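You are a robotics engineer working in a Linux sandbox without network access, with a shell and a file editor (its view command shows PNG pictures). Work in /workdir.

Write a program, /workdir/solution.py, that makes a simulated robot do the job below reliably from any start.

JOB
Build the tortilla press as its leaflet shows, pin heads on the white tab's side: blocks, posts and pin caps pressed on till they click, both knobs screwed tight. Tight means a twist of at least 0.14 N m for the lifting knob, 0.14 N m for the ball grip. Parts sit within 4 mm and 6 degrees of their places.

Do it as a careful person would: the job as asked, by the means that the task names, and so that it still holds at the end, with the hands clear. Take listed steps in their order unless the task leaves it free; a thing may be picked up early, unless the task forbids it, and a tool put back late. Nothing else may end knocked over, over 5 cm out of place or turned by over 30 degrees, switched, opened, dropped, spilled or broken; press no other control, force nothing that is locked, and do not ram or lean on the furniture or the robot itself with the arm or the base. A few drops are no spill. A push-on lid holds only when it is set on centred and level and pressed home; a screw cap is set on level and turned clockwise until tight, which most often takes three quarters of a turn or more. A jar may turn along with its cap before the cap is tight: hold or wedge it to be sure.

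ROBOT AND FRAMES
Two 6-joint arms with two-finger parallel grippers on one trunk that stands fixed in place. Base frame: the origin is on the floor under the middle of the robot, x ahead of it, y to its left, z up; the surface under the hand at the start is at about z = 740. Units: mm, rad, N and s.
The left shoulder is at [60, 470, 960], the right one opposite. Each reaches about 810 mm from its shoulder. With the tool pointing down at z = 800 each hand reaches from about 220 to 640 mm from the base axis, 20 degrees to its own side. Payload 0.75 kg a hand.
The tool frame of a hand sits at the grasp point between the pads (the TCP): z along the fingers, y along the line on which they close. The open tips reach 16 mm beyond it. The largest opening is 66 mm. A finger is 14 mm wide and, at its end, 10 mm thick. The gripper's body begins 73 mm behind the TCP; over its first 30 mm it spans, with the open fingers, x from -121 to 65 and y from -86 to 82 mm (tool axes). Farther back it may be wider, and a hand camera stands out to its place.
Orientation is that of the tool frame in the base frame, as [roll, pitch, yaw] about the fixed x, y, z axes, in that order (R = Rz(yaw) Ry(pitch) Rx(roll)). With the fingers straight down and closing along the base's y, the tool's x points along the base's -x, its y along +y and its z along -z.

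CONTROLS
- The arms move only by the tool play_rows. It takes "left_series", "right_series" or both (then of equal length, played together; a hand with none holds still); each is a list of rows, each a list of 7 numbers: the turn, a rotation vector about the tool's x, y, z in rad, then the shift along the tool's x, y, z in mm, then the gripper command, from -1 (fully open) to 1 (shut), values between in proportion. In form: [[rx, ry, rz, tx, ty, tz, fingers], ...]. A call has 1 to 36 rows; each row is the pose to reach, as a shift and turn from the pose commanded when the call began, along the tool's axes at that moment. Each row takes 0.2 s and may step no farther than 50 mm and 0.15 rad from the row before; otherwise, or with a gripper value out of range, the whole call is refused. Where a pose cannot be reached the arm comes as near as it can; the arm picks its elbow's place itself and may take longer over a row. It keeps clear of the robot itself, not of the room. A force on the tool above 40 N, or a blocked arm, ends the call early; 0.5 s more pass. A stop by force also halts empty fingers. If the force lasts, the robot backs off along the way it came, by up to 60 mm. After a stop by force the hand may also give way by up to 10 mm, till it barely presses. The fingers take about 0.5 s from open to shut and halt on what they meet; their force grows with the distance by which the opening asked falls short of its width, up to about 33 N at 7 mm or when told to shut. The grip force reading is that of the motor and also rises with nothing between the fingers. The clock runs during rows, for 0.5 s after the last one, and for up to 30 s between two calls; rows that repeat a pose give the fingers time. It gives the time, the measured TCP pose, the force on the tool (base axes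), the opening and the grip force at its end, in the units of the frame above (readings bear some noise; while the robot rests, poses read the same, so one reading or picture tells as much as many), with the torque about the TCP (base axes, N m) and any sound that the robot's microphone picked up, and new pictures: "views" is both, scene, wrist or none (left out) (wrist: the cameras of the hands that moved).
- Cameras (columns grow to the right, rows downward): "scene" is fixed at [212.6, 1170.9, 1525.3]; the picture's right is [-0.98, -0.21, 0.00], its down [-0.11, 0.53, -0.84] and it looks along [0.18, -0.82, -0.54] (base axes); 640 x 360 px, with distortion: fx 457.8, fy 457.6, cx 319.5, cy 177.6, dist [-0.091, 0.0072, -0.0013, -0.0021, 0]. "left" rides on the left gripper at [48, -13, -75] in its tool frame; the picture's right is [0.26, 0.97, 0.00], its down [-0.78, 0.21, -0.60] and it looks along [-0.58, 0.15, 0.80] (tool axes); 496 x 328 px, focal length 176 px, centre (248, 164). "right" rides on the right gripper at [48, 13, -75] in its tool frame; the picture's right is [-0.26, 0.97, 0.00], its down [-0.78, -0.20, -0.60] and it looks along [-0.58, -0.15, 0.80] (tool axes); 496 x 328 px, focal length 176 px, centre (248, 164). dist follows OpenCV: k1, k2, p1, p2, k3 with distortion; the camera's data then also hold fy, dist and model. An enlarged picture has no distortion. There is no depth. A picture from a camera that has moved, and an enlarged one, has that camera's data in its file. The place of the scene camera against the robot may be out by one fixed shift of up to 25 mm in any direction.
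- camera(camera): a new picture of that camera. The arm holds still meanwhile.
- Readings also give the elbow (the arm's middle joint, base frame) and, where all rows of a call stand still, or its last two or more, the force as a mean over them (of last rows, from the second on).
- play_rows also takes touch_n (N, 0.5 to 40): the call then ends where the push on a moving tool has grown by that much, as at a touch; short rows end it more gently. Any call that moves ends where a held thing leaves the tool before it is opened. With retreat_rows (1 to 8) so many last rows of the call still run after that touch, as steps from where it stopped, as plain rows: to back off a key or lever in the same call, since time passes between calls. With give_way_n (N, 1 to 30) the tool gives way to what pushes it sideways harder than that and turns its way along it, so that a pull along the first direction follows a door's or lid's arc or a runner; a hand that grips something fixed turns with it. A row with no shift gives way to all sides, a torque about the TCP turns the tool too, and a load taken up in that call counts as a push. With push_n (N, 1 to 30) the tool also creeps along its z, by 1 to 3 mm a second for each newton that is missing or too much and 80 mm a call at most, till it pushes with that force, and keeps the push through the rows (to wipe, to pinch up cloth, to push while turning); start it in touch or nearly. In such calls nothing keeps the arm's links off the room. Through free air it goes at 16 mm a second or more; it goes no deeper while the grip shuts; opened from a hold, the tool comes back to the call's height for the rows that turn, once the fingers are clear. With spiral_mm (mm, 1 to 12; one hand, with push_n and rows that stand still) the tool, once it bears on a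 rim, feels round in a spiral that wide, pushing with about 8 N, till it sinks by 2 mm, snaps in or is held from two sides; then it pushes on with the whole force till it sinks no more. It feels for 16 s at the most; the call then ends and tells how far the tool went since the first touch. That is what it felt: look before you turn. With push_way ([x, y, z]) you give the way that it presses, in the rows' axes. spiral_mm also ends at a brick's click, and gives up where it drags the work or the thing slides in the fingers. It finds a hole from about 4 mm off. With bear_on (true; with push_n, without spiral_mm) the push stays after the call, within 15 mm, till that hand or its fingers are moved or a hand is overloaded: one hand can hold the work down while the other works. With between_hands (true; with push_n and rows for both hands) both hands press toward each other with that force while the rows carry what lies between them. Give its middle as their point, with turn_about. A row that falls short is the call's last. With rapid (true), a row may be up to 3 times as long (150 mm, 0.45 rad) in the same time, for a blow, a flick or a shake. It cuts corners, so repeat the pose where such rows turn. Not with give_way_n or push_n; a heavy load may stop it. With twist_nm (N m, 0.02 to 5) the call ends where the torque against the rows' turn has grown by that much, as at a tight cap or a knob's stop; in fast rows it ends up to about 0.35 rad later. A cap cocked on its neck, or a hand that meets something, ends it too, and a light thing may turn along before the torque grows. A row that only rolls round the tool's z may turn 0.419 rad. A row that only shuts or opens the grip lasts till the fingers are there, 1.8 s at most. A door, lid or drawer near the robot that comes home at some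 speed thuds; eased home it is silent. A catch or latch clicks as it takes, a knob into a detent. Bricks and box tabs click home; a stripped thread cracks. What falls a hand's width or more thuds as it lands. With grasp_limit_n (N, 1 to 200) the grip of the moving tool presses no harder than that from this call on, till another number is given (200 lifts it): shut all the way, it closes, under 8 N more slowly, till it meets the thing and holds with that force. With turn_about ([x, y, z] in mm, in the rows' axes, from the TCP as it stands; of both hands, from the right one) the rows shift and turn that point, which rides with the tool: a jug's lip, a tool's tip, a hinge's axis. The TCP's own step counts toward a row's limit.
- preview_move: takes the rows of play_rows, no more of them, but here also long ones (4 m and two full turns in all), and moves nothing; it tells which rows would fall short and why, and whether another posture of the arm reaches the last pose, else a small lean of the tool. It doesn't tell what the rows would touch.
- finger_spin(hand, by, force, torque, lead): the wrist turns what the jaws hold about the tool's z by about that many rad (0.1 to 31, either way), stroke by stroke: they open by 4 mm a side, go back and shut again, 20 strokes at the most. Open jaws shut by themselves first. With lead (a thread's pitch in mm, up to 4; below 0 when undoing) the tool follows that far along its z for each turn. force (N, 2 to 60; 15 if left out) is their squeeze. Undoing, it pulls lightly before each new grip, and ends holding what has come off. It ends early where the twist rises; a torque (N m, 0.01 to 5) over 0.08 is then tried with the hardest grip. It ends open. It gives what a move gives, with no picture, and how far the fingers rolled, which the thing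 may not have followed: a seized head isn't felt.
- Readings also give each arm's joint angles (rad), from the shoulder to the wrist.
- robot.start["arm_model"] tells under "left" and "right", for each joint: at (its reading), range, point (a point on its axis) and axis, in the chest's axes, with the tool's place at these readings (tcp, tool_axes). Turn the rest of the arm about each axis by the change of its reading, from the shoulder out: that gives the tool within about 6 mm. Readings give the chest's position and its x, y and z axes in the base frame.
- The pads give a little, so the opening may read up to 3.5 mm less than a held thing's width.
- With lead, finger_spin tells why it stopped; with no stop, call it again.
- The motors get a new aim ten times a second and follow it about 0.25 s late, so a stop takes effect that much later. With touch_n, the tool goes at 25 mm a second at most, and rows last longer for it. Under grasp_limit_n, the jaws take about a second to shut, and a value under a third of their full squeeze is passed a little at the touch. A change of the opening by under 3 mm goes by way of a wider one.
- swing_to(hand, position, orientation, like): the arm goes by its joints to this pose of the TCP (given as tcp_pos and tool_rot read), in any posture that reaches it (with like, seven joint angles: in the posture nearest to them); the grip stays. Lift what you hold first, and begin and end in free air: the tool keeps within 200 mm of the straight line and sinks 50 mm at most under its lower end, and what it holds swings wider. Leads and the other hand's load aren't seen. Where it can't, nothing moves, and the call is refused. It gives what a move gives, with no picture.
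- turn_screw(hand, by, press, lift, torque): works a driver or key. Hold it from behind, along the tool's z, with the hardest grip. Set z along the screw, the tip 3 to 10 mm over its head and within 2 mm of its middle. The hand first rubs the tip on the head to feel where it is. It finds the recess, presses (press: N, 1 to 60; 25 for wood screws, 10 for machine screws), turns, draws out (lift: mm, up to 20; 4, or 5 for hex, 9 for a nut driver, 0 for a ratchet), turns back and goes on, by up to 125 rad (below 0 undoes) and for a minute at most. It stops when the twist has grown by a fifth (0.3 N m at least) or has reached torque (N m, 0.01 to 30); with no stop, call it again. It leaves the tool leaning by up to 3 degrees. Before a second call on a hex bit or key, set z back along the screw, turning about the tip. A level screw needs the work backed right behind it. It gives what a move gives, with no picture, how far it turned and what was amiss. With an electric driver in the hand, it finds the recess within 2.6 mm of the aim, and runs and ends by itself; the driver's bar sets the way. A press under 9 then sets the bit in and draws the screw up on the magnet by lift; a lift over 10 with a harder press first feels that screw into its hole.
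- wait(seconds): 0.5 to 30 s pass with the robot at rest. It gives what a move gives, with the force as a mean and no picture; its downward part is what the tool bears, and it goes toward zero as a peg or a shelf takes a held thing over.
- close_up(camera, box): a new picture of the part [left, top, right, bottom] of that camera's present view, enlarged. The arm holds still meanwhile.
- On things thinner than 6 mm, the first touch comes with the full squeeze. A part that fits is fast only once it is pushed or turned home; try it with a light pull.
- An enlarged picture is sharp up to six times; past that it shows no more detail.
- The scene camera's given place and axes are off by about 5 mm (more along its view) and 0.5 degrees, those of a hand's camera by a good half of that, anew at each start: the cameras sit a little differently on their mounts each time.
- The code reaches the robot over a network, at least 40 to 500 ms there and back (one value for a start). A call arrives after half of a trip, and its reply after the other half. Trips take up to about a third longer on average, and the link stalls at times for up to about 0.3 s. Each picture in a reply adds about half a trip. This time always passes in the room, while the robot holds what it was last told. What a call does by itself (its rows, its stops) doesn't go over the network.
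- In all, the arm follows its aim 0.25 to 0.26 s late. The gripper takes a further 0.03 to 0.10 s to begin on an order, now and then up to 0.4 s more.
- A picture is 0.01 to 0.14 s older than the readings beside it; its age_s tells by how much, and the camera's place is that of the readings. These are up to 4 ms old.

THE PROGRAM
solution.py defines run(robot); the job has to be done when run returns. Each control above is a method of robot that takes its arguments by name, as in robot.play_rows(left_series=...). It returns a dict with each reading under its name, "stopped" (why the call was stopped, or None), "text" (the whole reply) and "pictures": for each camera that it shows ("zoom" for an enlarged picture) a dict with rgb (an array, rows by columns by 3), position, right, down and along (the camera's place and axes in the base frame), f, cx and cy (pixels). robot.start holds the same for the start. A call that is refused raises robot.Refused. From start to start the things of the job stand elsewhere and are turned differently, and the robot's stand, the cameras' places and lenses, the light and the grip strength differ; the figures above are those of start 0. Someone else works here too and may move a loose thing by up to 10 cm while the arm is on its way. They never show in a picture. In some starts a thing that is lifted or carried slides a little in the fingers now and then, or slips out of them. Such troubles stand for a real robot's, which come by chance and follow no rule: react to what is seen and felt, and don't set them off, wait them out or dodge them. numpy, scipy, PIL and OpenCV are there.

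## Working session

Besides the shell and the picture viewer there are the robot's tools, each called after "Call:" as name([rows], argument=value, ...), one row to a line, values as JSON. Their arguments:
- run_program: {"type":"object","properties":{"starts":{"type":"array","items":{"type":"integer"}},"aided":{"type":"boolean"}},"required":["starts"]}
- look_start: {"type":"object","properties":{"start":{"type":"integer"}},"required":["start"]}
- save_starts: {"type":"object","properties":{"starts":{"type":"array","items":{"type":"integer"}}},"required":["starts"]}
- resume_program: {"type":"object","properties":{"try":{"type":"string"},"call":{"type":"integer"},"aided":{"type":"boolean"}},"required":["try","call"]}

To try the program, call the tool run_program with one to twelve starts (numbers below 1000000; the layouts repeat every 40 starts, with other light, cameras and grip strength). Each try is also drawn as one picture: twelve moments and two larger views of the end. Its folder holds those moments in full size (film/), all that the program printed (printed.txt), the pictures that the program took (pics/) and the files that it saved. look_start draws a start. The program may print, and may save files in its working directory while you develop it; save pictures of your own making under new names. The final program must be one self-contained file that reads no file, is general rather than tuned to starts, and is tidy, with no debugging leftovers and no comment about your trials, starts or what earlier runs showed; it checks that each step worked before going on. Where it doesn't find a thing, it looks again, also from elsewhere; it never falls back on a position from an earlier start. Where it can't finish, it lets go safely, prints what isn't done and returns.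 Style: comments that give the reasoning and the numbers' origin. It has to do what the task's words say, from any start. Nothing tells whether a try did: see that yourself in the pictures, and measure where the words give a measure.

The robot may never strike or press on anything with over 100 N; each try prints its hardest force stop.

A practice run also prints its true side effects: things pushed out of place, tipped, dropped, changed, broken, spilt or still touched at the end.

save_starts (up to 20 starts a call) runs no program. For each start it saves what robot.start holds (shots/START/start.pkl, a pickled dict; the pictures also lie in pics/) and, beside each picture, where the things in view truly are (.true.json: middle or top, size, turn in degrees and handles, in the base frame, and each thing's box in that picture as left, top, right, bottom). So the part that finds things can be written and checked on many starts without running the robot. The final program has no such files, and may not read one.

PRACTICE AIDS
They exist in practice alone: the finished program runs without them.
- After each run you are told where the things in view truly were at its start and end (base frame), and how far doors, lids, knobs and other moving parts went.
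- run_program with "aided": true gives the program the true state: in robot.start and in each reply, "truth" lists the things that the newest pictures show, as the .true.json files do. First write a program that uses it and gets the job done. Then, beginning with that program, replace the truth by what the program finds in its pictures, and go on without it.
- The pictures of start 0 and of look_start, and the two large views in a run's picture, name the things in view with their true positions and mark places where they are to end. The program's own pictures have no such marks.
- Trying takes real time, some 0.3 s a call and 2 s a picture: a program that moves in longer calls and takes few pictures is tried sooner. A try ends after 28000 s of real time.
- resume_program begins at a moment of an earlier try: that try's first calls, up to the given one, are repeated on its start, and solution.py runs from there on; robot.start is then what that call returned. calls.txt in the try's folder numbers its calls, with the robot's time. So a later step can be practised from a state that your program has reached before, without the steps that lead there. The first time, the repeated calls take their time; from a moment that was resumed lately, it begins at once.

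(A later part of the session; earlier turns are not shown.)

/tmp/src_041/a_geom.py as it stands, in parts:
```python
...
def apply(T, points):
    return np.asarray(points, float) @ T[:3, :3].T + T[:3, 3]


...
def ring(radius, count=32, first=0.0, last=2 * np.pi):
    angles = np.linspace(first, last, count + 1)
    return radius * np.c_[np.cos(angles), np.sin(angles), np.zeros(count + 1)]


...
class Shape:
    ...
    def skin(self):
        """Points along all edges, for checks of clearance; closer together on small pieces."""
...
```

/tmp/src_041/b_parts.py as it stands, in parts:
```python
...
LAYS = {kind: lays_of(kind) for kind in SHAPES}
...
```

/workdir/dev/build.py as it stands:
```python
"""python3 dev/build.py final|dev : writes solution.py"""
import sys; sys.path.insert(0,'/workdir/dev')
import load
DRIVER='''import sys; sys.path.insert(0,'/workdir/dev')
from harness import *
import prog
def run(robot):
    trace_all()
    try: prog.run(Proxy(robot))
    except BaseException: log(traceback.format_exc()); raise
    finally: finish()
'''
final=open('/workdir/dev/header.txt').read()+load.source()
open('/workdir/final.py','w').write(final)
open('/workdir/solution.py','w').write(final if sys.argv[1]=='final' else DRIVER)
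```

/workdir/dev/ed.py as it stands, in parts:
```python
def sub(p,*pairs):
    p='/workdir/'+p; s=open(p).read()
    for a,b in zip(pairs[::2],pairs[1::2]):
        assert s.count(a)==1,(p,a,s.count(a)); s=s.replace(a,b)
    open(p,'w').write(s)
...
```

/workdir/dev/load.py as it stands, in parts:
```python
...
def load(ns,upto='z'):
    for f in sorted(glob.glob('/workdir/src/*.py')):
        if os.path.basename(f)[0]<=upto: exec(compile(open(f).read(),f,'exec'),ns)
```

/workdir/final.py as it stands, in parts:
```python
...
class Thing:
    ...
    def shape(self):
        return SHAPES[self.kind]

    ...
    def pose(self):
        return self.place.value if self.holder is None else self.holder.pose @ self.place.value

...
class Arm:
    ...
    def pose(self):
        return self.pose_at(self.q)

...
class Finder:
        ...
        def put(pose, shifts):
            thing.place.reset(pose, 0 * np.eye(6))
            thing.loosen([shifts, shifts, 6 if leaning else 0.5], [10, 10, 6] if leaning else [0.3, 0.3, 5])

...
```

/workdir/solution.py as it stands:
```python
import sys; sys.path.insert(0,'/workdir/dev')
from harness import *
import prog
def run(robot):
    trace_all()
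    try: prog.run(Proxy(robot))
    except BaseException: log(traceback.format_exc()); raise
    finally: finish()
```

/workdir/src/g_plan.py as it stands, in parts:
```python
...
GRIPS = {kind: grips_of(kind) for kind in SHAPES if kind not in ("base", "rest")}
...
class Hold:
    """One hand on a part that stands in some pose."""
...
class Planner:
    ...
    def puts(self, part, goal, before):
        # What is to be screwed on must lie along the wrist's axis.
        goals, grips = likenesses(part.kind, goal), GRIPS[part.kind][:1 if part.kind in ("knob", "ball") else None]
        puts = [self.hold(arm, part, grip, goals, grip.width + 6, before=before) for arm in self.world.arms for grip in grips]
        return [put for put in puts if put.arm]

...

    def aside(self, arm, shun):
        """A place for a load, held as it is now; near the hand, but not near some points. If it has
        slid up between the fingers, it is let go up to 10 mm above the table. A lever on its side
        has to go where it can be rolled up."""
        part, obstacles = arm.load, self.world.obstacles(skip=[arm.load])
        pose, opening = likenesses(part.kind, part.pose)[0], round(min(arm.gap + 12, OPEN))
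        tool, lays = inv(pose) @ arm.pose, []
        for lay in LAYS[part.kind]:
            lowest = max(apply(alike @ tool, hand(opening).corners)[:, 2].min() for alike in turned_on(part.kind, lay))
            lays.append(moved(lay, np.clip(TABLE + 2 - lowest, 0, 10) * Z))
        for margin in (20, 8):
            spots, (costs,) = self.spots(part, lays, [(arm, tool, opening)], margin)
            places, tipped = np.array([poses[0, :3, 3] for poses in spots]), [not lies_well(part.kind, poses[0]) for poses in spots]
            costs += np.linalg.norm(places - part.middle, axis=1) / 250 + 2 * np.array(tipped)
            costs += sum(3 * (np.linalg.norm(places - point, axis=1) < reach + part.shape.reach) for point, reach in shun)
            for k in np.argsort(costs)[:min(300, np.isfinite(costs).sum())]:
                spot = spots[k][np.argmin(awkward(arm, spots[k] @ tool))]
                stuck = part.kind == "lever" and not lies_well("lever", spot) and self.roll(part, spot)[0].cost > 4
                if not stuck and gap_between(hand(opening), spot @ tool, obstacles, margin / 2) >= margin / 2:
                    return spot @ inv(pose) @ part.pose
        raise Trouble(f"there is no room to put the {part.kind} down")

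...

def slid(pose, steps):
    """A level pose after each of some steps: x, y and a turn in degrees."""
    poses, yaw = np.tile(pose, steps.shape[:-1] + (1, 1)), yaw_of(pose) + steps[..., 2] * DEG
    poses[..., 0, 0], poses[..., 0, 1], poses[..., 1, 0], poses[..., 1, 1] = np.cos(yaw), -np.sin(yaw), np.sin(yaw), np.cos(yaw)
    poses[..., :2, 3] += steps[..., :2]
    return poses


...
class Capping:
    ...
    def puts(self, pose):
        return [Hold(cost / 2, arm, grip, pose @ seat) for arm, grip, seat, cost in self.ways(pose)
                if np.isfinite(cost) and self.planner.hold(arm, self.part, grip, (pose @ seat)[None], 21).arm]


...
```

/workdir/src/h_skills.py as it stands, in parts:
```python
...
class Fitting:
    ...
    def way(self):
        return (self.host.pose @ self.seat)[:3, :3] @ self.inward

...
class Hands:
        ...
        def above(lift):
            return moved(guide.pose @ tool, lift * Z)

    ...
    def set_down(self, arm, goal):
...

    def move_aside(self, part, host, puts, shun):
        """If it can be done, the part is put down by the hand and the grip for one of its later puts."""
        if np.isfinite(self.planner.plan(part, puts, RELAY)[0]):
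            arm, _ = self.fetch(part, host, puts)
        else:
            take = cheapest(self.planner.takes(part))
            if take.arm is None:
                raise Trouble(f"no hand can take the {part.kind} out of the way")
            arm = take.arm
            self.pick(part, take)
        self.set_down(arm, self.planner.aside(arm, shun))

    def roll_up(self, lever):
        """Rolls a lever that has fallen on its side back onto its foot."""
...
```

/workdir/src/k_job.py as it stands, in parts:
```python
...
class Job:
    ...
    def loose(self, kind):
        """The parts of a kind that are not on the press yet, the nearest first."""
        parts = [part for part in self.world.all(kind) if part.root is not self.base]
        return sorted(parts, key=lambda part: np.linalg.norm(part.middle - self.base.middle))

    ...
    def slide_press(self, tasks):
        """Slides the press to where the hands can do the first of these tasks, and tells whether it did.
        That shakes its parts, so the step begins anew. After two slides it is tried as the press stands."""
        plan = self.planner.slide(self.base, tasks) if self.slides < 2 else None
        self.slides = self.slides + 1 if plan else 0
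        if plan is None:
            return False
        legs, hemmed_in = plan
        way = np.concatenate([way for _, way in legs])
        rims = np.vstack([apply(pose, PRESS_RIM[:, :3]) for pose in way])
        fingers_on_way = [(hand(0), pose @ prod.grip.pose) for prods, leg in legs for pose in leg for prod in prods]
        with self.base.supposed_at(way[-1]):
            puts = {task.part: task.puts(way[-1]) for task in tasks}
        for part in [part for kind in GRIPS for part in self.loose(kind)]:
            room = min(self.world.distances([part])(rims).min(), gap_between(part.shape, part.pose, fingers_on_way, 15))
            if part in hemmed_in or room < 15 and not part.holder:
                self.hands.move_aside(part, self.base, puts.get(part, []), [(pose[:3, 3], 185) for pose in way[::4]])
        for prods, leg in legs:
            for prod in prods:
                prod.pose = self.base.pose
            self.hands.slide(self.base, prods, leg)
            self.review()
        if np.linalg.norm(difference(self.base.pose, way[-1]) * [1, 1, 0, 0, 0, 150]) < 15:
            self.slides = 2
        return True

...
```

```bash
cd /workdir; sed -n 660,900p /tmp/mock/25.txt | cut -c1-220 | grep -v "^ *\[\|^$" | head -120; cat shots/25/pics/*scene*.true.json 2>/dev/null | python3 -c "
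import json,sys
d=json.load(sys.stdin)
for t in (d if isinstance(d,list) else d.get('things',[])): print(t.get('name'),t.get('middle') or t.get('top'))"
```

```text
 340  746.2    travel  right [336. -76. 797.]z[-0. -0. -1.]
 342  750.2    close_in right [336. -76. 780.]z[-0. -0. -1.] None 0.0/0.0/0.0 [ 0.  0. -0.] trim [ 0.  0.  0.  0.  0. -0.] F [0. 0. 0.]
 343  751.6    glide right [336. -76. 771.]z[-0. -0. -1.] left [0. 0. 0.] F [0. 0. 0.] 
 343  751.6    let_go  right room=12
 344  752.6     fingers right 41.5 gap 41.5
 345  754.8    glide right [336. -76. 826.]z[-0. -0. -1.] left [0.1 0.1 0.1] F [0. 0. 0.] 
 345  754.8  SLIDE to [360. -17.] 96.0 via [360. 203.] [('left', array([130., -47.,  23.]), array([-0.41,  0.23, -0.88]), np.float64(0.2)), ('right', array([-129.,    0.,   23.]), array([ 0.67, -0.  , -0.74]), np.float64
 345  754.8  reach  Hold base8 [-1. -0. -0.] alone=True
 345  754.8   travel  right [ 330. -440. 1010.]z[ 0.  0. -1.]
 346  758.2   travel  left [472.2 349.2 795.4]z[-0.19 -0.43 -0.88]
 348  763.8   close_in left [472.2 349.2 765.4]z[-0.19 -0.43 -0.88] None 0.1/-0.0/0.0 [-0.   0.   0.1] trim [-0. -0.  0.  0. -0. -0.] F [0. 0. 0.]
 349  766.0   close_in left [472.3 348.2 765.4]z[-0.19 -0.43 -0.88] None 0.0/0.0/0.0 [ 0. -0.  0.] trim [ 0. -0.  0. -0.  0. -0.] F [0. 0. 0.]
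 349  766.0   = function
 349  766.0  reach  Hold base8 [1. 0. 0.] alone=False
 349  766.0   travel  right [456.2  48.7 794.6]z[-0.07  0.67 -0.74]
 351  772.8   close_in right [454.8  62.6 764.6]z[-0.07  0.67 -0.74] None 0.1/0.0/0.0 [0.  0.  0.1] trim [ 0. -0.  0. -0.  0. -0.] F [0. 0. 0.]
 352  775.0   close_in right [454.7  63.6 764.6]z[-0.07  0.67 -0.74] None 0.0/0.0/0.0 [0. 0. 0.] trim [ 0. -0.  0. -0.  0. -0.] F [0. 0. 0.]
 352  775.0   = function
 353  778.0  both [('left', array([0., 0., 0.]), array([473.5, 337.3, 761.9])), ('right', array([0., 0., 0.]), array([453.5,  74.5, 761. ]))]
 354  780.6  both [('left', array([0., 0., 0.]), array([446.8, 337.3, 761.9])), ('right', array([0., 0., 0.]), array([426.8,  74.5, 761. ]))]
 355  783.2  both [('left', array([0., 0., 0.]), array([420.2, 337.3, 761.9])), ('right', array([0., 0., 0.]), array([400.2,  74.5, 761. ]))]
 356  785.8  both [('left', array([0., 0., 0.]), array([393.5, 337.3, 761.9])), ('right', array([0., 0., 0.]), array([373.5,  74.5, 761. ]))]
 357  788.4  both [('left', array([0., 0., 0.]), array([393.5, 300.6, 761.9])), ('right', array([0., 0., 0.]), array([373.5,  37.8, 761. ]))]
 358  791.0  both [('left', array([0., 0., 0.]), array([393.5, 264. , 761.9])), ('right', array([0., 0., 0.]), array([373.5,   1.2, 761.1]))]
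 359  793.6  both [('left', array([0., 0., 0.]), array([393.5, 227.3, 761.9])), ('right', array([0., 0., 0.]), array([373.5, -35.5, 761.1]))]
 360  796.2  both [('left', array([0., 0., 0.]), array([393.5, 190.7, 761.9])), ('right', array([0., 0., 0.]), array([373.5, -72.2, 761.1]))]
 361  798.8  both [('left', array([0., 0., 0.]), array([393.5, 154. , 761.9])), ('right', array([0., 0., 0.]), array([ 373.5, -108.8,  761.1]))]
 362  801.4  both [('left', array([0., 0., 0.]), array([393.5, 117.3, 761.9])), ('right', array([0., 0., 0.]), array([ 373.5, -145.5,  761.1]))]
 363  803.8  both [('left', array([0., 0., 0.]), array([392.2, 129.3, 761.9])), ('right', array([0., 0., 0.]), array([ 374.7, -157.4,  761. ]))]
 364  805.6  glide left [392.2 129.3 791.9]z[-0.19 -0.43 -0.88] left [ 0. -0. -0.] F [0. 0. 0.] 
 365  808.0  glide left [392.2 129.3 851.9]z[-0.19 -0.43 -0.88] left [ 0.1 -0.1  0.1] F [0. 0. 0.] 
 366  809.8  glide right [ 376.2 -171.4  791. ]z[-0.07  0.67 -0.74] left [ 0.1  0.  -0. ] F [0. 0. 0.] 
 367  812.2  glide right [ 376.1 -171.4  851.1]z[-0.07  0.67 -0.74] left [ 0.1  0.  -0. ] F [0. 0. 0.] 
 367  812.2  review 
 367  812.2   overlook  [360.  -17.  814.4] 240 (left right)
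 367  812.2    travel  left [ 330.  440. 1010.]z[ 0.  0. -1.]
 368  815.6    travel  right [354.5 -29.7 973.9]z[ 0.  0. -1.]
 369  820.6    = right
 369  820.6   gap_at_head  right short pin20
 369  820.6    = 1.00
 369  820.6   = right
 369  820.6  reviewed plate hole [0. 0.] tail [0. 0.] lever hole [0. 0.] tail [0. 0.] base [360. -17.] 96.0
 369  820.6 #### step cap
 369  820.6 straighten  plate 3.50
 369  820.6 straighten  lever 4.50
 369  820.6 slide_press  (Capping Placing)
 369  820.6  = False
 369  820.6 plan cap22 4.7 right width 16  0.7/24 > 0.3/24 [ 515.4 -132.1  748. ]z[-0.59  0.81  0.  ] False cpu 0.8
 369  820.6 grasp  cap22 Hold
 369  820.6  travel  right [524.  -61.8 826.5]z[ 0.41 -0.04 -0.91]
 371  825.0  close_in right [524.  -61.8 790.5]z[ 0.41 -0.04 -0.91] None 0.0/-0.0/0.0 [0. 0. 0.] trim [-0.  0.  0.  0.  0. -0.] F [0. 0. 0.]
 372  827.2  close_in right [524.  -61.8 790.5]z[ 0.41 -0.04 -0.91] None 0.0/-0.0/0.0 [0. 0. 0.] trim [ 0.  0.  0.  0.  0. -0.] F [0. 0. 0.]
 373  828.8  glide right [524.  -61.8 771.5]z[ 0.41 -0.04 -0.91] left [0. 0. 0.] F [0. 0. 0.] 
 374  829.8  fingers right 0 gap 15.5
 375  831.6 glide right [524.  -61.8 801.5]z[ 0.41 -0.04 -0.91] left [ 0.  0. -0.] F [0. 0. 0.] 
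 375  831.6 set_down  right [ 515.4 -132.1  748. ]z[-0.59  0.81  0.  ]
 375  831.6  travel  right [ 511.3 -126.5  787.5]z[-0.24  0.33 -0.91]
 377  839.0  close_in right [ 511.3 -126.5  770.5]z[-0.24  0.33 -0.91] None 0.0/-0.0/0.0 [0. 0. 0.] trim [-0.  0.  0. -0.  0. -0.] F [0. 0. 0.]
 378  840.4  glide right [ 511.3 -126.5  761.5]z[-0.24  0.33 -0.91] left [0. 0. 0.] F [0. 0. 0.] 
 378  840.4  let_go  right room=12
 379  841.4   fingers right 27.5 gap 27.5
 380  843.6  glide right [ 511.3 -126.5  816.5]z[-0.24  0.33 -0.91] left [0.1 0.  0. ] F [0. 0. 0.] 
 380  843.6 plan cap22 1.0 right width 16  0.4/24 > 0.3/24 [322.5  71.6 812. ]z[-0.99 -0.1   0.  ] True cpu 0.2
 380  843.6 grasp  cap22 Hold
 380  843.6  travel  right [ 506.5 -119.9  817.5]z[ 0.24 -0.33 -0.91]
 382  848.2  close_in right [ 506.5 -119.9  781.5]z[ 0.24 -0.33 -0.91] None 0.0/-0.1/0.0 [0.  0.  0.1] trim [ 0. -0.  0. -0.  0.  0.] F [0. 0. 0.]
 383  850.4  close_in right [ 506.5 -119.9  781.5]z[ 0.24 -0.33 -0.91] None 0.0/-0.0/0.0 [0. 0. 0.] trim [-0. -0.  0. -0.  0.  0.] F [0. 0. 0.]
 384  852.0  glide right [ 506.5 -119.9  762.5]z[ 0.24 -0.33 -0.91] left [0. 0. 0.] F [0. 0. 0.] 
 385  853.0  fingers right 0 gap 15.5
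 386  854.8 glide right [ 506.5 -119.9  792.5]z[ 0.24 -0.33 -0.91] left [0.1 0.  0. ] F [0. 0. 0.] 
 386  854.8 line_up  Fitting
 386  854.8  travel  right [293.1  68.5 850.7]z[ 0.4   0.04 -0.91]
 388  860.2  close_in right [293.1  68.5 825.7]z[ 0.4   0.04 -0.91] None 0.0/-0.0/0.0 [-0. -0.  0.] trim [ 0. -0.  0.  0.  0.  0.] F [0. 0. 0.]
 388  860.2 reach  Hold base8 [0. 1. 0.] alone=False
 388  860.2  travel  left [415.8  83.7 854.4]z[-0.38 -0.28 -0.88]
 390  865.6  close_in left [415.8  83.7 824.4]z[-0.38 -0.28 -0.88] None 0.0/-0.0/0.0 [ 0. -0. -0.] trim [ 0.  0. -0.  0. -0. -0.] F [0. 0. 0.]
 391  867.8  close_in left [414.8  83.6 824.4]z[-0.38 -0.28 -0.88] None 0.0/-0.0/0.0 [ 0. -0. -0.] trim [ 0.  0. -0.  0. -0. -0.] F [0. 0. 0.]
 391  867.8  = function
 392  869.2 glide left [406.4  82.7 824.4]z[-0.38 -0.28 -0.88] left [ 0. -0.  0.] F [0. 0. 0.] 
 392  869.2 enter  Fitting 5 (1.60 1.60)
 393  871.4  close_in right [298.1  69.  825.7]z[ 0.4   0.04 -0.91] None 0.0/0.0/0.0 [0. 0. 0.] trim [-0. -0.  0.  0.  0.  0.] F [0. 0. 0.]
 394  872.8  glide right [306.1  69.8 825.7]z[ 0.4   0.04 -0.91] left [0. 0. 0.] F [0. 0. 0.] miss [-0.   0.   1.5] turn [ 0. -0.  0.]
 394  872.8 pinch  Fitting left function 5
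 395  874.8    > play_rows {} heard: snap
 395  874.8  both [('right', array([0., 0., 0.]), array([315.4,  66.9, 827. ])), ('left', array([0., 0., 0.]), array([398.9,  79.3, 823.4]))] miss [-4.1 -1.4 -7.5] turn [-0.3  0.7 -0.1]
 396  876.8  both [('right', array([0., 0., 0.]), array([315.4,  66.9, 827. ])), ('left', array([0., 0., 0.]), array([398.8,  79.3, 823.4]))] miss [-4.1 -1.4 -7.5] turn [-0.3  0.7 -0.1]
 397  877.8 fingers right 21.5 gap 21.5
 398  879.4 glide left [417.8  83.9 824.4]z[-0.38 -0.28 -0.88] left [-0.  0.  0.] F [0. 0. 0.] 
 399  881.6 glide left [417.8  83.9 874.4]z[-0.38 -0.28 -0.88] left [ 0. -0.  0.] F [0. 0. 0.] 
 400  883.8 glide right [315.4  66.9 877. ]z[ 0.41  0.04 -0.91] left [ 0.   0.1 -0. ] F [0. 0. 0.] 
 400  883.8 #### step knob ball lever
 400  883.8 slide_press  (Placing)
 400  883.8  slide  base8 (Placing)
 400  883.8   plan ball17 inf
 400  883.8   plan ball17 inf
 400  883.8   plan ball17 0.0 right width 30  -0.0/0 > 0.0/0 [371.3 -24.2 822. ]z[0. 0. 1.] True cpu 0.5
 400  883.8   = ((((Hold Hold) [[[ -0.1   -0.99   0.   360.  ]
 400  883.8  move_aside  ball17 base8 (Hold Hold) (([360. -17. 742.] 185) ([360.    -0.33 742.  ] 185) ([360.    16.34 742.  ] 185) ([360.  33. 742.] 185))
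 400  883.8   plan ball17 inf
 400  883.8   !! Trouble('no hand can take the ball out of the way') 
 400  883.8  !! Trouble('no hand can take the ball out of the way') 
 400  883.8 #### TROUBLE Trouble('no hand can take the ball out of the way') move_aside:209 < slide_press:455 < knob:401
 400  883.8 recover 
 400  883.8  withdraw  left
 401  886.2   glide left [417.8  84.  934.3]z[-0.38 -0.28 -0.88] left [ 0. -0. -0.] F [0. 0. 0.] 
 401  886.2  withdraw  right
 402  888.6   glide right [315.3  66.8 937. ]z[ 0.41  0.04 -0.91] left [ 0.   0.  -0.1] F [0. 0. 0.] 
 402  888.6  search  fallen=True
 402  888.6  review 
 402  888.6   overlook  [360.  -17.  814.4] 240 (left right)
 402  888.6    travel  left [ 330.  440. 1010.]z[ 0.  0. -1.]
 403  891.6    travel  right [354.5 -29.7 973.9]z[ 0.  0. -1.]
 404  897.6    = right
press base None
pressing disc None
top plate None
press lever None
long pin None
short pin None
hinge block None
hinge block None
lever post None
lever post None
pin cap None
pin cap None
lifting knob None
ball grip None
pin rest None
```

```bash
cd /workdir; sed -n 575,660p /tmp/mock/25.txt | cut -c1-220 | grep -v "^ *\[\|^$" | tail -20; grep -n "RELAY =" src/*.py; sed -n 28,52p src/g_plan.py; sed -n 162,187p src/g_plan.py
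```

```text
 333  727.0  move_aside  ball17 base8 (Hold) (([440. 203. 742.] 185) ([413.33 203.   742.  ] 185) ([386.67 203.   742.  ] 185) ([360. 203. 742.] 185))
 333  727.0   plan ball17 0.0 right width 30  0.0/0 > 0.0/0 [ 371.3 -124.2  822. ]z[0. 0. 1.] True cpu 0.1
 333  727.0   plan ball17 0.0 right width 30  0.0/0 > 0.0/0 [ 371.3 -124.2  822. ]z[0. 0. 1.] True cpu 0.1
 333  727.0   grasp  ball17 Hold
 333  727.0    travel  left [ 330.  440. 1010.]z[ 0.  0. -1.]
 334  730.2    travel  right [331. -20. 827.]z[ 0.  0. -1.]
 336  739.4    close_in right [331. -20. 799.]z[ 0.  0. -1.] None 0.0/0.0/0.0 [-0. -0. -0.] trim [0. 0. 0. 0. 0. 0.] F [0. 0. 0.]
 337  741.6    close_in right [331. -20. 799.]z[ 0.  0. -1.] None 0.0/-0.0/0.0 [0. 0. 0.] trim [0. 0. 0. 0. 0. 0.] F [0. 0. 0.]
 338  743.4    glide right [331. -20. 772.]z[ 0.  0. -1.] left [0. 0. 0.] F [0. 0. 0.] 
 339  744.4    fingers right 0 gap 29.5
 340  746.2   glide right [331. -20. 802.]z[-0. -0. -1.] left [0.1 0.1 0.1] F [0. 0. 0.] 
 340  746.2   set_down  right [336. -76. 740.]z[-0. -0.  1.]
 340  746.2    travel  right [336. -76. 797.]z[-0. -0. -1.]
src/g_plan.py:5:RELAY = 1.5      # what a stop on the way costs, in the measure of Arm.effort
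        return grip


def grips_of(kind):
    """The grips with which a part can be fitted."""
    ways = {"block": [(8 * Z, Y, Z, 16), (8 * Z, X, Z, 40)],
            "post": [(32 * Z, Y, Z, 16), (48 * Z, Y, Z, 16, 12, 0.2), (32 * Z, X, Z, 40)],
            "disc": [((0, -89, 6.5), Y, Z, 15), ((0, -89, 5), X, Z, 22, 12, 1.0)],
            "plate": [((-4, 0, 23), Y, Z, 30)],
            "lever": [((30, 0, 4), Y, Z, 20), ((-10, 0, 4), Y, Z, 20, 12, 0.5), ((-50, 0, 4), Y, Z, 20, 12, 2.0)],
            "long pin": [((0, 6, -8), X, -Y, 17, 8)],
            "short pin": [((0, 6, -8), X, -Y, 17, 8)],
            "cap": [((0, 3, 11), X, -Y, 16, 8)],
            "knob": [(7 * Z, Y, Z, 24.5)],
            "ball": [(16 * Z, Y, Z, 30)]}[kind]
    sides = (1,) if kind in ("block", "post", "knob", "ball") else (1, -1)
    grips = [Grip(point, side * closing, up, lean, *more) for point, closing, up, *more in ways for side in sides
             for lean in (0, 12, 24, 34, 42, -12, -24, -34)]
    # The camera looks towards the tool's -x, where it should see the end that has to go in.
    ahead, cost = {"plate": (-X, 1.0), "lever": (X, 1.0), "long pin": (Z, 6.0), "short pin": (Z, 6.0)}.get(kind, (X, 0))
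    for grip in grips:
        grip.cost += cost * (grip.pose[:3, 0] @ ahead > 0)
    return grips


class Planner:
    def __init__(self, world):
        self.world = world

    def hold(self, arm, part, grip, poses, opening, more=(), before=40 * Z, above=25 * Z):
        """Of some poses of a part, the one in which an arm holds it best by a grip. The hand must
        also reach a place before it, from which it comes, and have room at a place above it."""
        obstacles, best = self.world.obstacles(skip=[part]) + list(more), Hold()
        costs = awkward(arm, np.array([np.eye(4), shift(*before)])[:, None] @ poses @ grip.pose).max(0) + grip.cost / 2
        for k in np.argsort(costs):
            if costs[k] >= best.cost:
                break
            tools = [moved(poses[k] @ grip.pose, lift) for lift in (0 * Z, above)]
            room = min(nearest(palm(round(opening)), tool, obstacles, 14) for tool in tools)
            cost = costs[k] + ((14 - room) / 6) ** 2
            if room < 4 or cost >= best.cost:
                continue
            room = min(nearest(hand(round(opening)), tool, obstacles, 5) for tool in tools)
            sight = apply(tools[1], arm.mount.value[:3, 3]), apply(poses[k], part.shape.middle)
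            hidden = any(shape.hides(apply(inv(pose), sight[1:]), apply(inv(pose), sight[0]))[0] for shape, pose in obstacles)
            # A fingertip that may graze something is a last resort.
            cost += (5 - room) / 8 + 3 * max(1 - room, 0) + hidden
            if room > -1 and cost < best.cost:
                best = Hold(cost, arm, grip, poses[k])
        return best
```

```bash
cd /workdir; cat dev/header.txt | tail -20; cat > /tmp/e2.py <<'EOF'
import sys; sys.path.insert(0,'dev')
from ed import *
sub('src/g_plan.py',
'''    def aside(self, arm, shun):
''','''    def asides(self, part, later, swept):
        """The hands and grips that can put a part down clear of some points; those of its later puts cost least."""
        ways, laters = list(itertools.product(self.world.arms, GRIPS[part.kind])), {(put.arm, put.grip): put.cost for put in later}
        spots, costs = self.spots(part, LAYS[part.kind][:1], [(arm, grip.pose, grip.opening) for arm, grip in ways])
        costs = costs[:, ~in_the_way(part, spots, swept)].min(1, initial=np.inf)
        return [Hold(laters.get(way, 4 + cost), *way, part.pose) for way, cost in zip(ways, costs) if cost < 4]

    def aside(self, arm, shun, swept=()):
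''',
'''+ 2 * np.array(tipped)
''','''+ 2 * np.array(tipped) + 30 * in_the_way(part, spots, swept)
''',
'''def slid(pose, steps):
''','''def in_the_way(part, spots, swept):
    """At which of some spots a part comes within 20 mm of some points, seen from above."""
    if not len(swept) or not spots:
        return np.zeros(len(spots), bool)
    points = np.array([apply(poses[0], part.shape.skin[::5])[:, :2] for poses in spots])
    return cKDTree(swept[:, :2]).query(points, distance_upper_bound=20)[0].min(1) < 20


def slid(pose, steps):
''')
sub('src/h_skills.py',
"def move_aside(self, part, host, puts, shun):","def move_aside(self, part, host, puts, shun, swept=()):",
'''"""If it can be done, the part is put down by the hand and the grip for one of its later puts."""''',
'''"""If it can be done, the part is put down by the hand and the grip of one of these puts."""''',
"        self.set_down(arm, self.planner.aside(arm, shun))\n\n    def roll_up","        self.set_down(arm, self.planner.aside(arm, shun, swept))\n\n    def roll_up")
sub('src/k_job.py',
'''        for part in [part for kind in GRIPS for part in self.loose(kind)]:
''','''        swept = np.vstack([rims] + [apply(tool, ring(15, 6)) for _, tool in fingers_on_way])
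        for part in [part for kind in GRIPS for part in self.loose(kind)]:
''',
'''                self.hands.move_aside(part, self.base, puts.get(part, []), [(pose[:3, 3], 185) for pose in way[::4]])
''','''                asides = self.planner.asides(part, puts.get(part, []), swept)
                self.hands.move_aside(part, self.base, asides, [(pose[:3, 3], 185) for pose in way[::4]], swept)
''')
EOF
python3 /tmp/e2.py; grep -n "^import\|^from" src/*.py dev/build.py dev/harness.py; grep -n "def ring" -A5 src/a_geom.py; grep -n "skin" src/a_geom.py src/b_parts.py
```

```text
"""Builds the tortilla press with two soft arms and the cameras on their hands.

The steps, in the leaflet's order:
  1. find the base and all parts          6. screw the lifting knob tight
  2. press on two blocks and two posts    7. lay the lever between the posts
  3. lay the disc in                      8. push the short pin in from the tab's side
  4. lay the plate on                     9. press a cap onto each pin
  5. push the long pin in, tab's side    10. screw the ball grip tight

The fits have about 1 mm of play, but the hands truly lie several mm and degrees from where they are
read. So each part is a model whose edges are fitted to close pictures, and one filter keeps the poses
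of the parts together with the errors of the arms and cameras. A part is always lined up by pictures
that show both it and its seat. Each step is checked by a click, a twist or a picture; one that fails
frees the hands, looks for whatever has moved, and is tried again.
"""
src/a_geom.py:1:import collections
src/a_geom.py:2:import contextlib
src/a_geom.py:3:import copy
src/a_geom.py:4:import functools
src/a_geom.py:5:import itertools
src/a_geom.py:6:import re
src/a_geom.py:8:import cv2
src/a_geom.py:9:import numpy as np
src/a_geom.py:10:from scipy.spatial import ConvexHull
dev/build.py:2:import sys; sys.path.insert(0,'/workdir/dev')
dev/build.py:3:import load
dev/build.py:5:from harness import *
dev/build.py:6:import prog
dev/harness.py:2:import sys,os,types,time,pickle,glob,functools,traceback
dev/harness.py:4:import numpy as np, cv2, load
134:def ring(radius, count=32, first=0.0, last=2 * np.pi):
135-    angles = np.linspace(first, last, count + 1)
136-    return radius * np.c_[np.cos(angles), np.sin(angles), np.zeros(count + 1)]
137-
138-
139-def lathe(profile, place=np.eye(4), colour=None, sides=24, radius=0.0, creases=True):
src/a_geom.py:171:    def skin(self):
```

```bash
cd /workdir; sed -i 's/^from scipy.spatial import ConvexHull$/from scipy.spatial import ConvexHull, cKDTree/' src/a_geom.py; sed -n 168,182p src/a_geom.py;  python3 dev/build.py dev; (for n in 25 4 ; do python3 dev/mock.py $n; done > /tmp/m1.txt 2>&1 &  for n in 25r1 8r2 ; do python3 dev/mock.py $n; done > /tmp/m2.txt 2>&1; wait); cat /tmp/m1.txt /tmp/m2.txt | cut -c1-200; for n in 25 4 25r1 8r2; do echo == $n; grep "SLIDE\|move_aside" /tmp/mock/$n.txt | cut -c1-260; done
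```

```text
        return enough

    def skin(self):
        """Points along all edges, for checks of clearance; closer together on small pieces."""
        points = []
        for piece in self.pieces:
            for start, end in zip(piece.starts, piece.ends):
                count = int(np.linalg.norm(end - start) / np.clip(piece.reach / 8, 5, 12)) + 2
                points.append(np.linspace(start, end, count))
        points = np.vstack(points)
        return points[np.unique(np.round(points / 2.5), axis=0, return_index=True)[1]]

    def hides(self, points, eye, owners=-1):
        """Which points the shape hides from an eye. No piece hides the points that it owns."""
corner [ 251. -161.] base [440. 203.]
The tortilla press is built.
25 545 1191 cpu 75
corner [ 233. -245.] base [428. 129.]
The tortilla press is built.
4 529 1161 cpu 89
corner [ 250. -200.] base [440. 153.]
The tortilla press is built.
25r1 524 1105 cpu 92
corner [ 300. -250.] base [407. 122.]
The tortilla press is built.
8r2 530 1150 cpu 76
== 25
 333  727.0  move_aside  ball17 base8 (Hold Hold Hold Hold) (([440. 203. 742.] 185) ([413.33 203.   742.  ] 185) ([386.67 203.   742.  ] 185) ([360. 203. 742.] 185)) [[ 526.61   96.47  742.  ]
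 345  758.2  SLIDE to [360. -17.] 96.0 via [360. 203.] [('left', array([130., -47.,  23.]), array([-0.41,  0.23, -0.88]), np.float64(0.2)), ('right', array([-129.,    0.,   23.]), array([ 0.67, -0.  , -0.74]), np.float64(1.5))]
== 4
 114  251.8  SLIDE to [348. 169.] 93.0 via [388. 149.] [('left', array([128., -59.,  23.]), array([-0.21,  0.12, -0.97]), np.float64(0.1)), ('right', array([-129.,  -58.,   23.]), array([ 0.47, -0.  , -0.88]), np.float64(0.6))]
 317  686.6  SLIDE to [408.  69.] 33.0 via [378. 119.] [('left', array([128.,  45.,  23.]), array([-0.47,  0.  , -0.88]), np.float64(0.5)), ('right', array([-127.,   58.,   22.]), array([ 0.,  0., -1.]), np.float64(0.0))]
== 25r1
 307  648.6  move_aside  ball17 base8 (Hold Hold Hold Hold) (([440. 153. 742.] 185) ([416.67 153.   742.  ] 185) ([393.33 153.   742.  ] 185) ([370. 153. 742.] 185)) [[526.61  46.47 742.  ]
 319  676.0  SLIDE to [370.  73.] 106.0 via [370. 153.] [('left', array([130., -47.,  23.]), array([-0.41,  0.23, -0.88]), np.float64(0.2)), ('right', array([-129.,    0.,   23.]), array([ 0.67, -0.  , -0.74]), np.float64(0.5))]
== 8r2
 102  223.8  SLIDE to [397. 242.] 90.0 via [402. 182.] [('left', array([128., -47.,  23.]), array([-0.12,  0.21, -0.97]), np.float64(0.1)), ('right', array([-129.,    0.,   23.]), array([ 0.67, -0.  , -0.74]), np.float64(0.6))]
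 317  680.8  SLIDE to [427. -18.] 70.0 via [412. 112.] [('left', array([129.,  58.,  23.]), array([-0.47,  0.  , -0.88]), np.float64(0.2)), ('right', array([-129.,   62.,   23.]), array([ 0.23, -0.41, -0.88]), np.float64(0.3))]
```

```bash
cd /workdir; python3 dev/build.py dev; cp -r src /tmp/src_042
```

```text
(no output)
```

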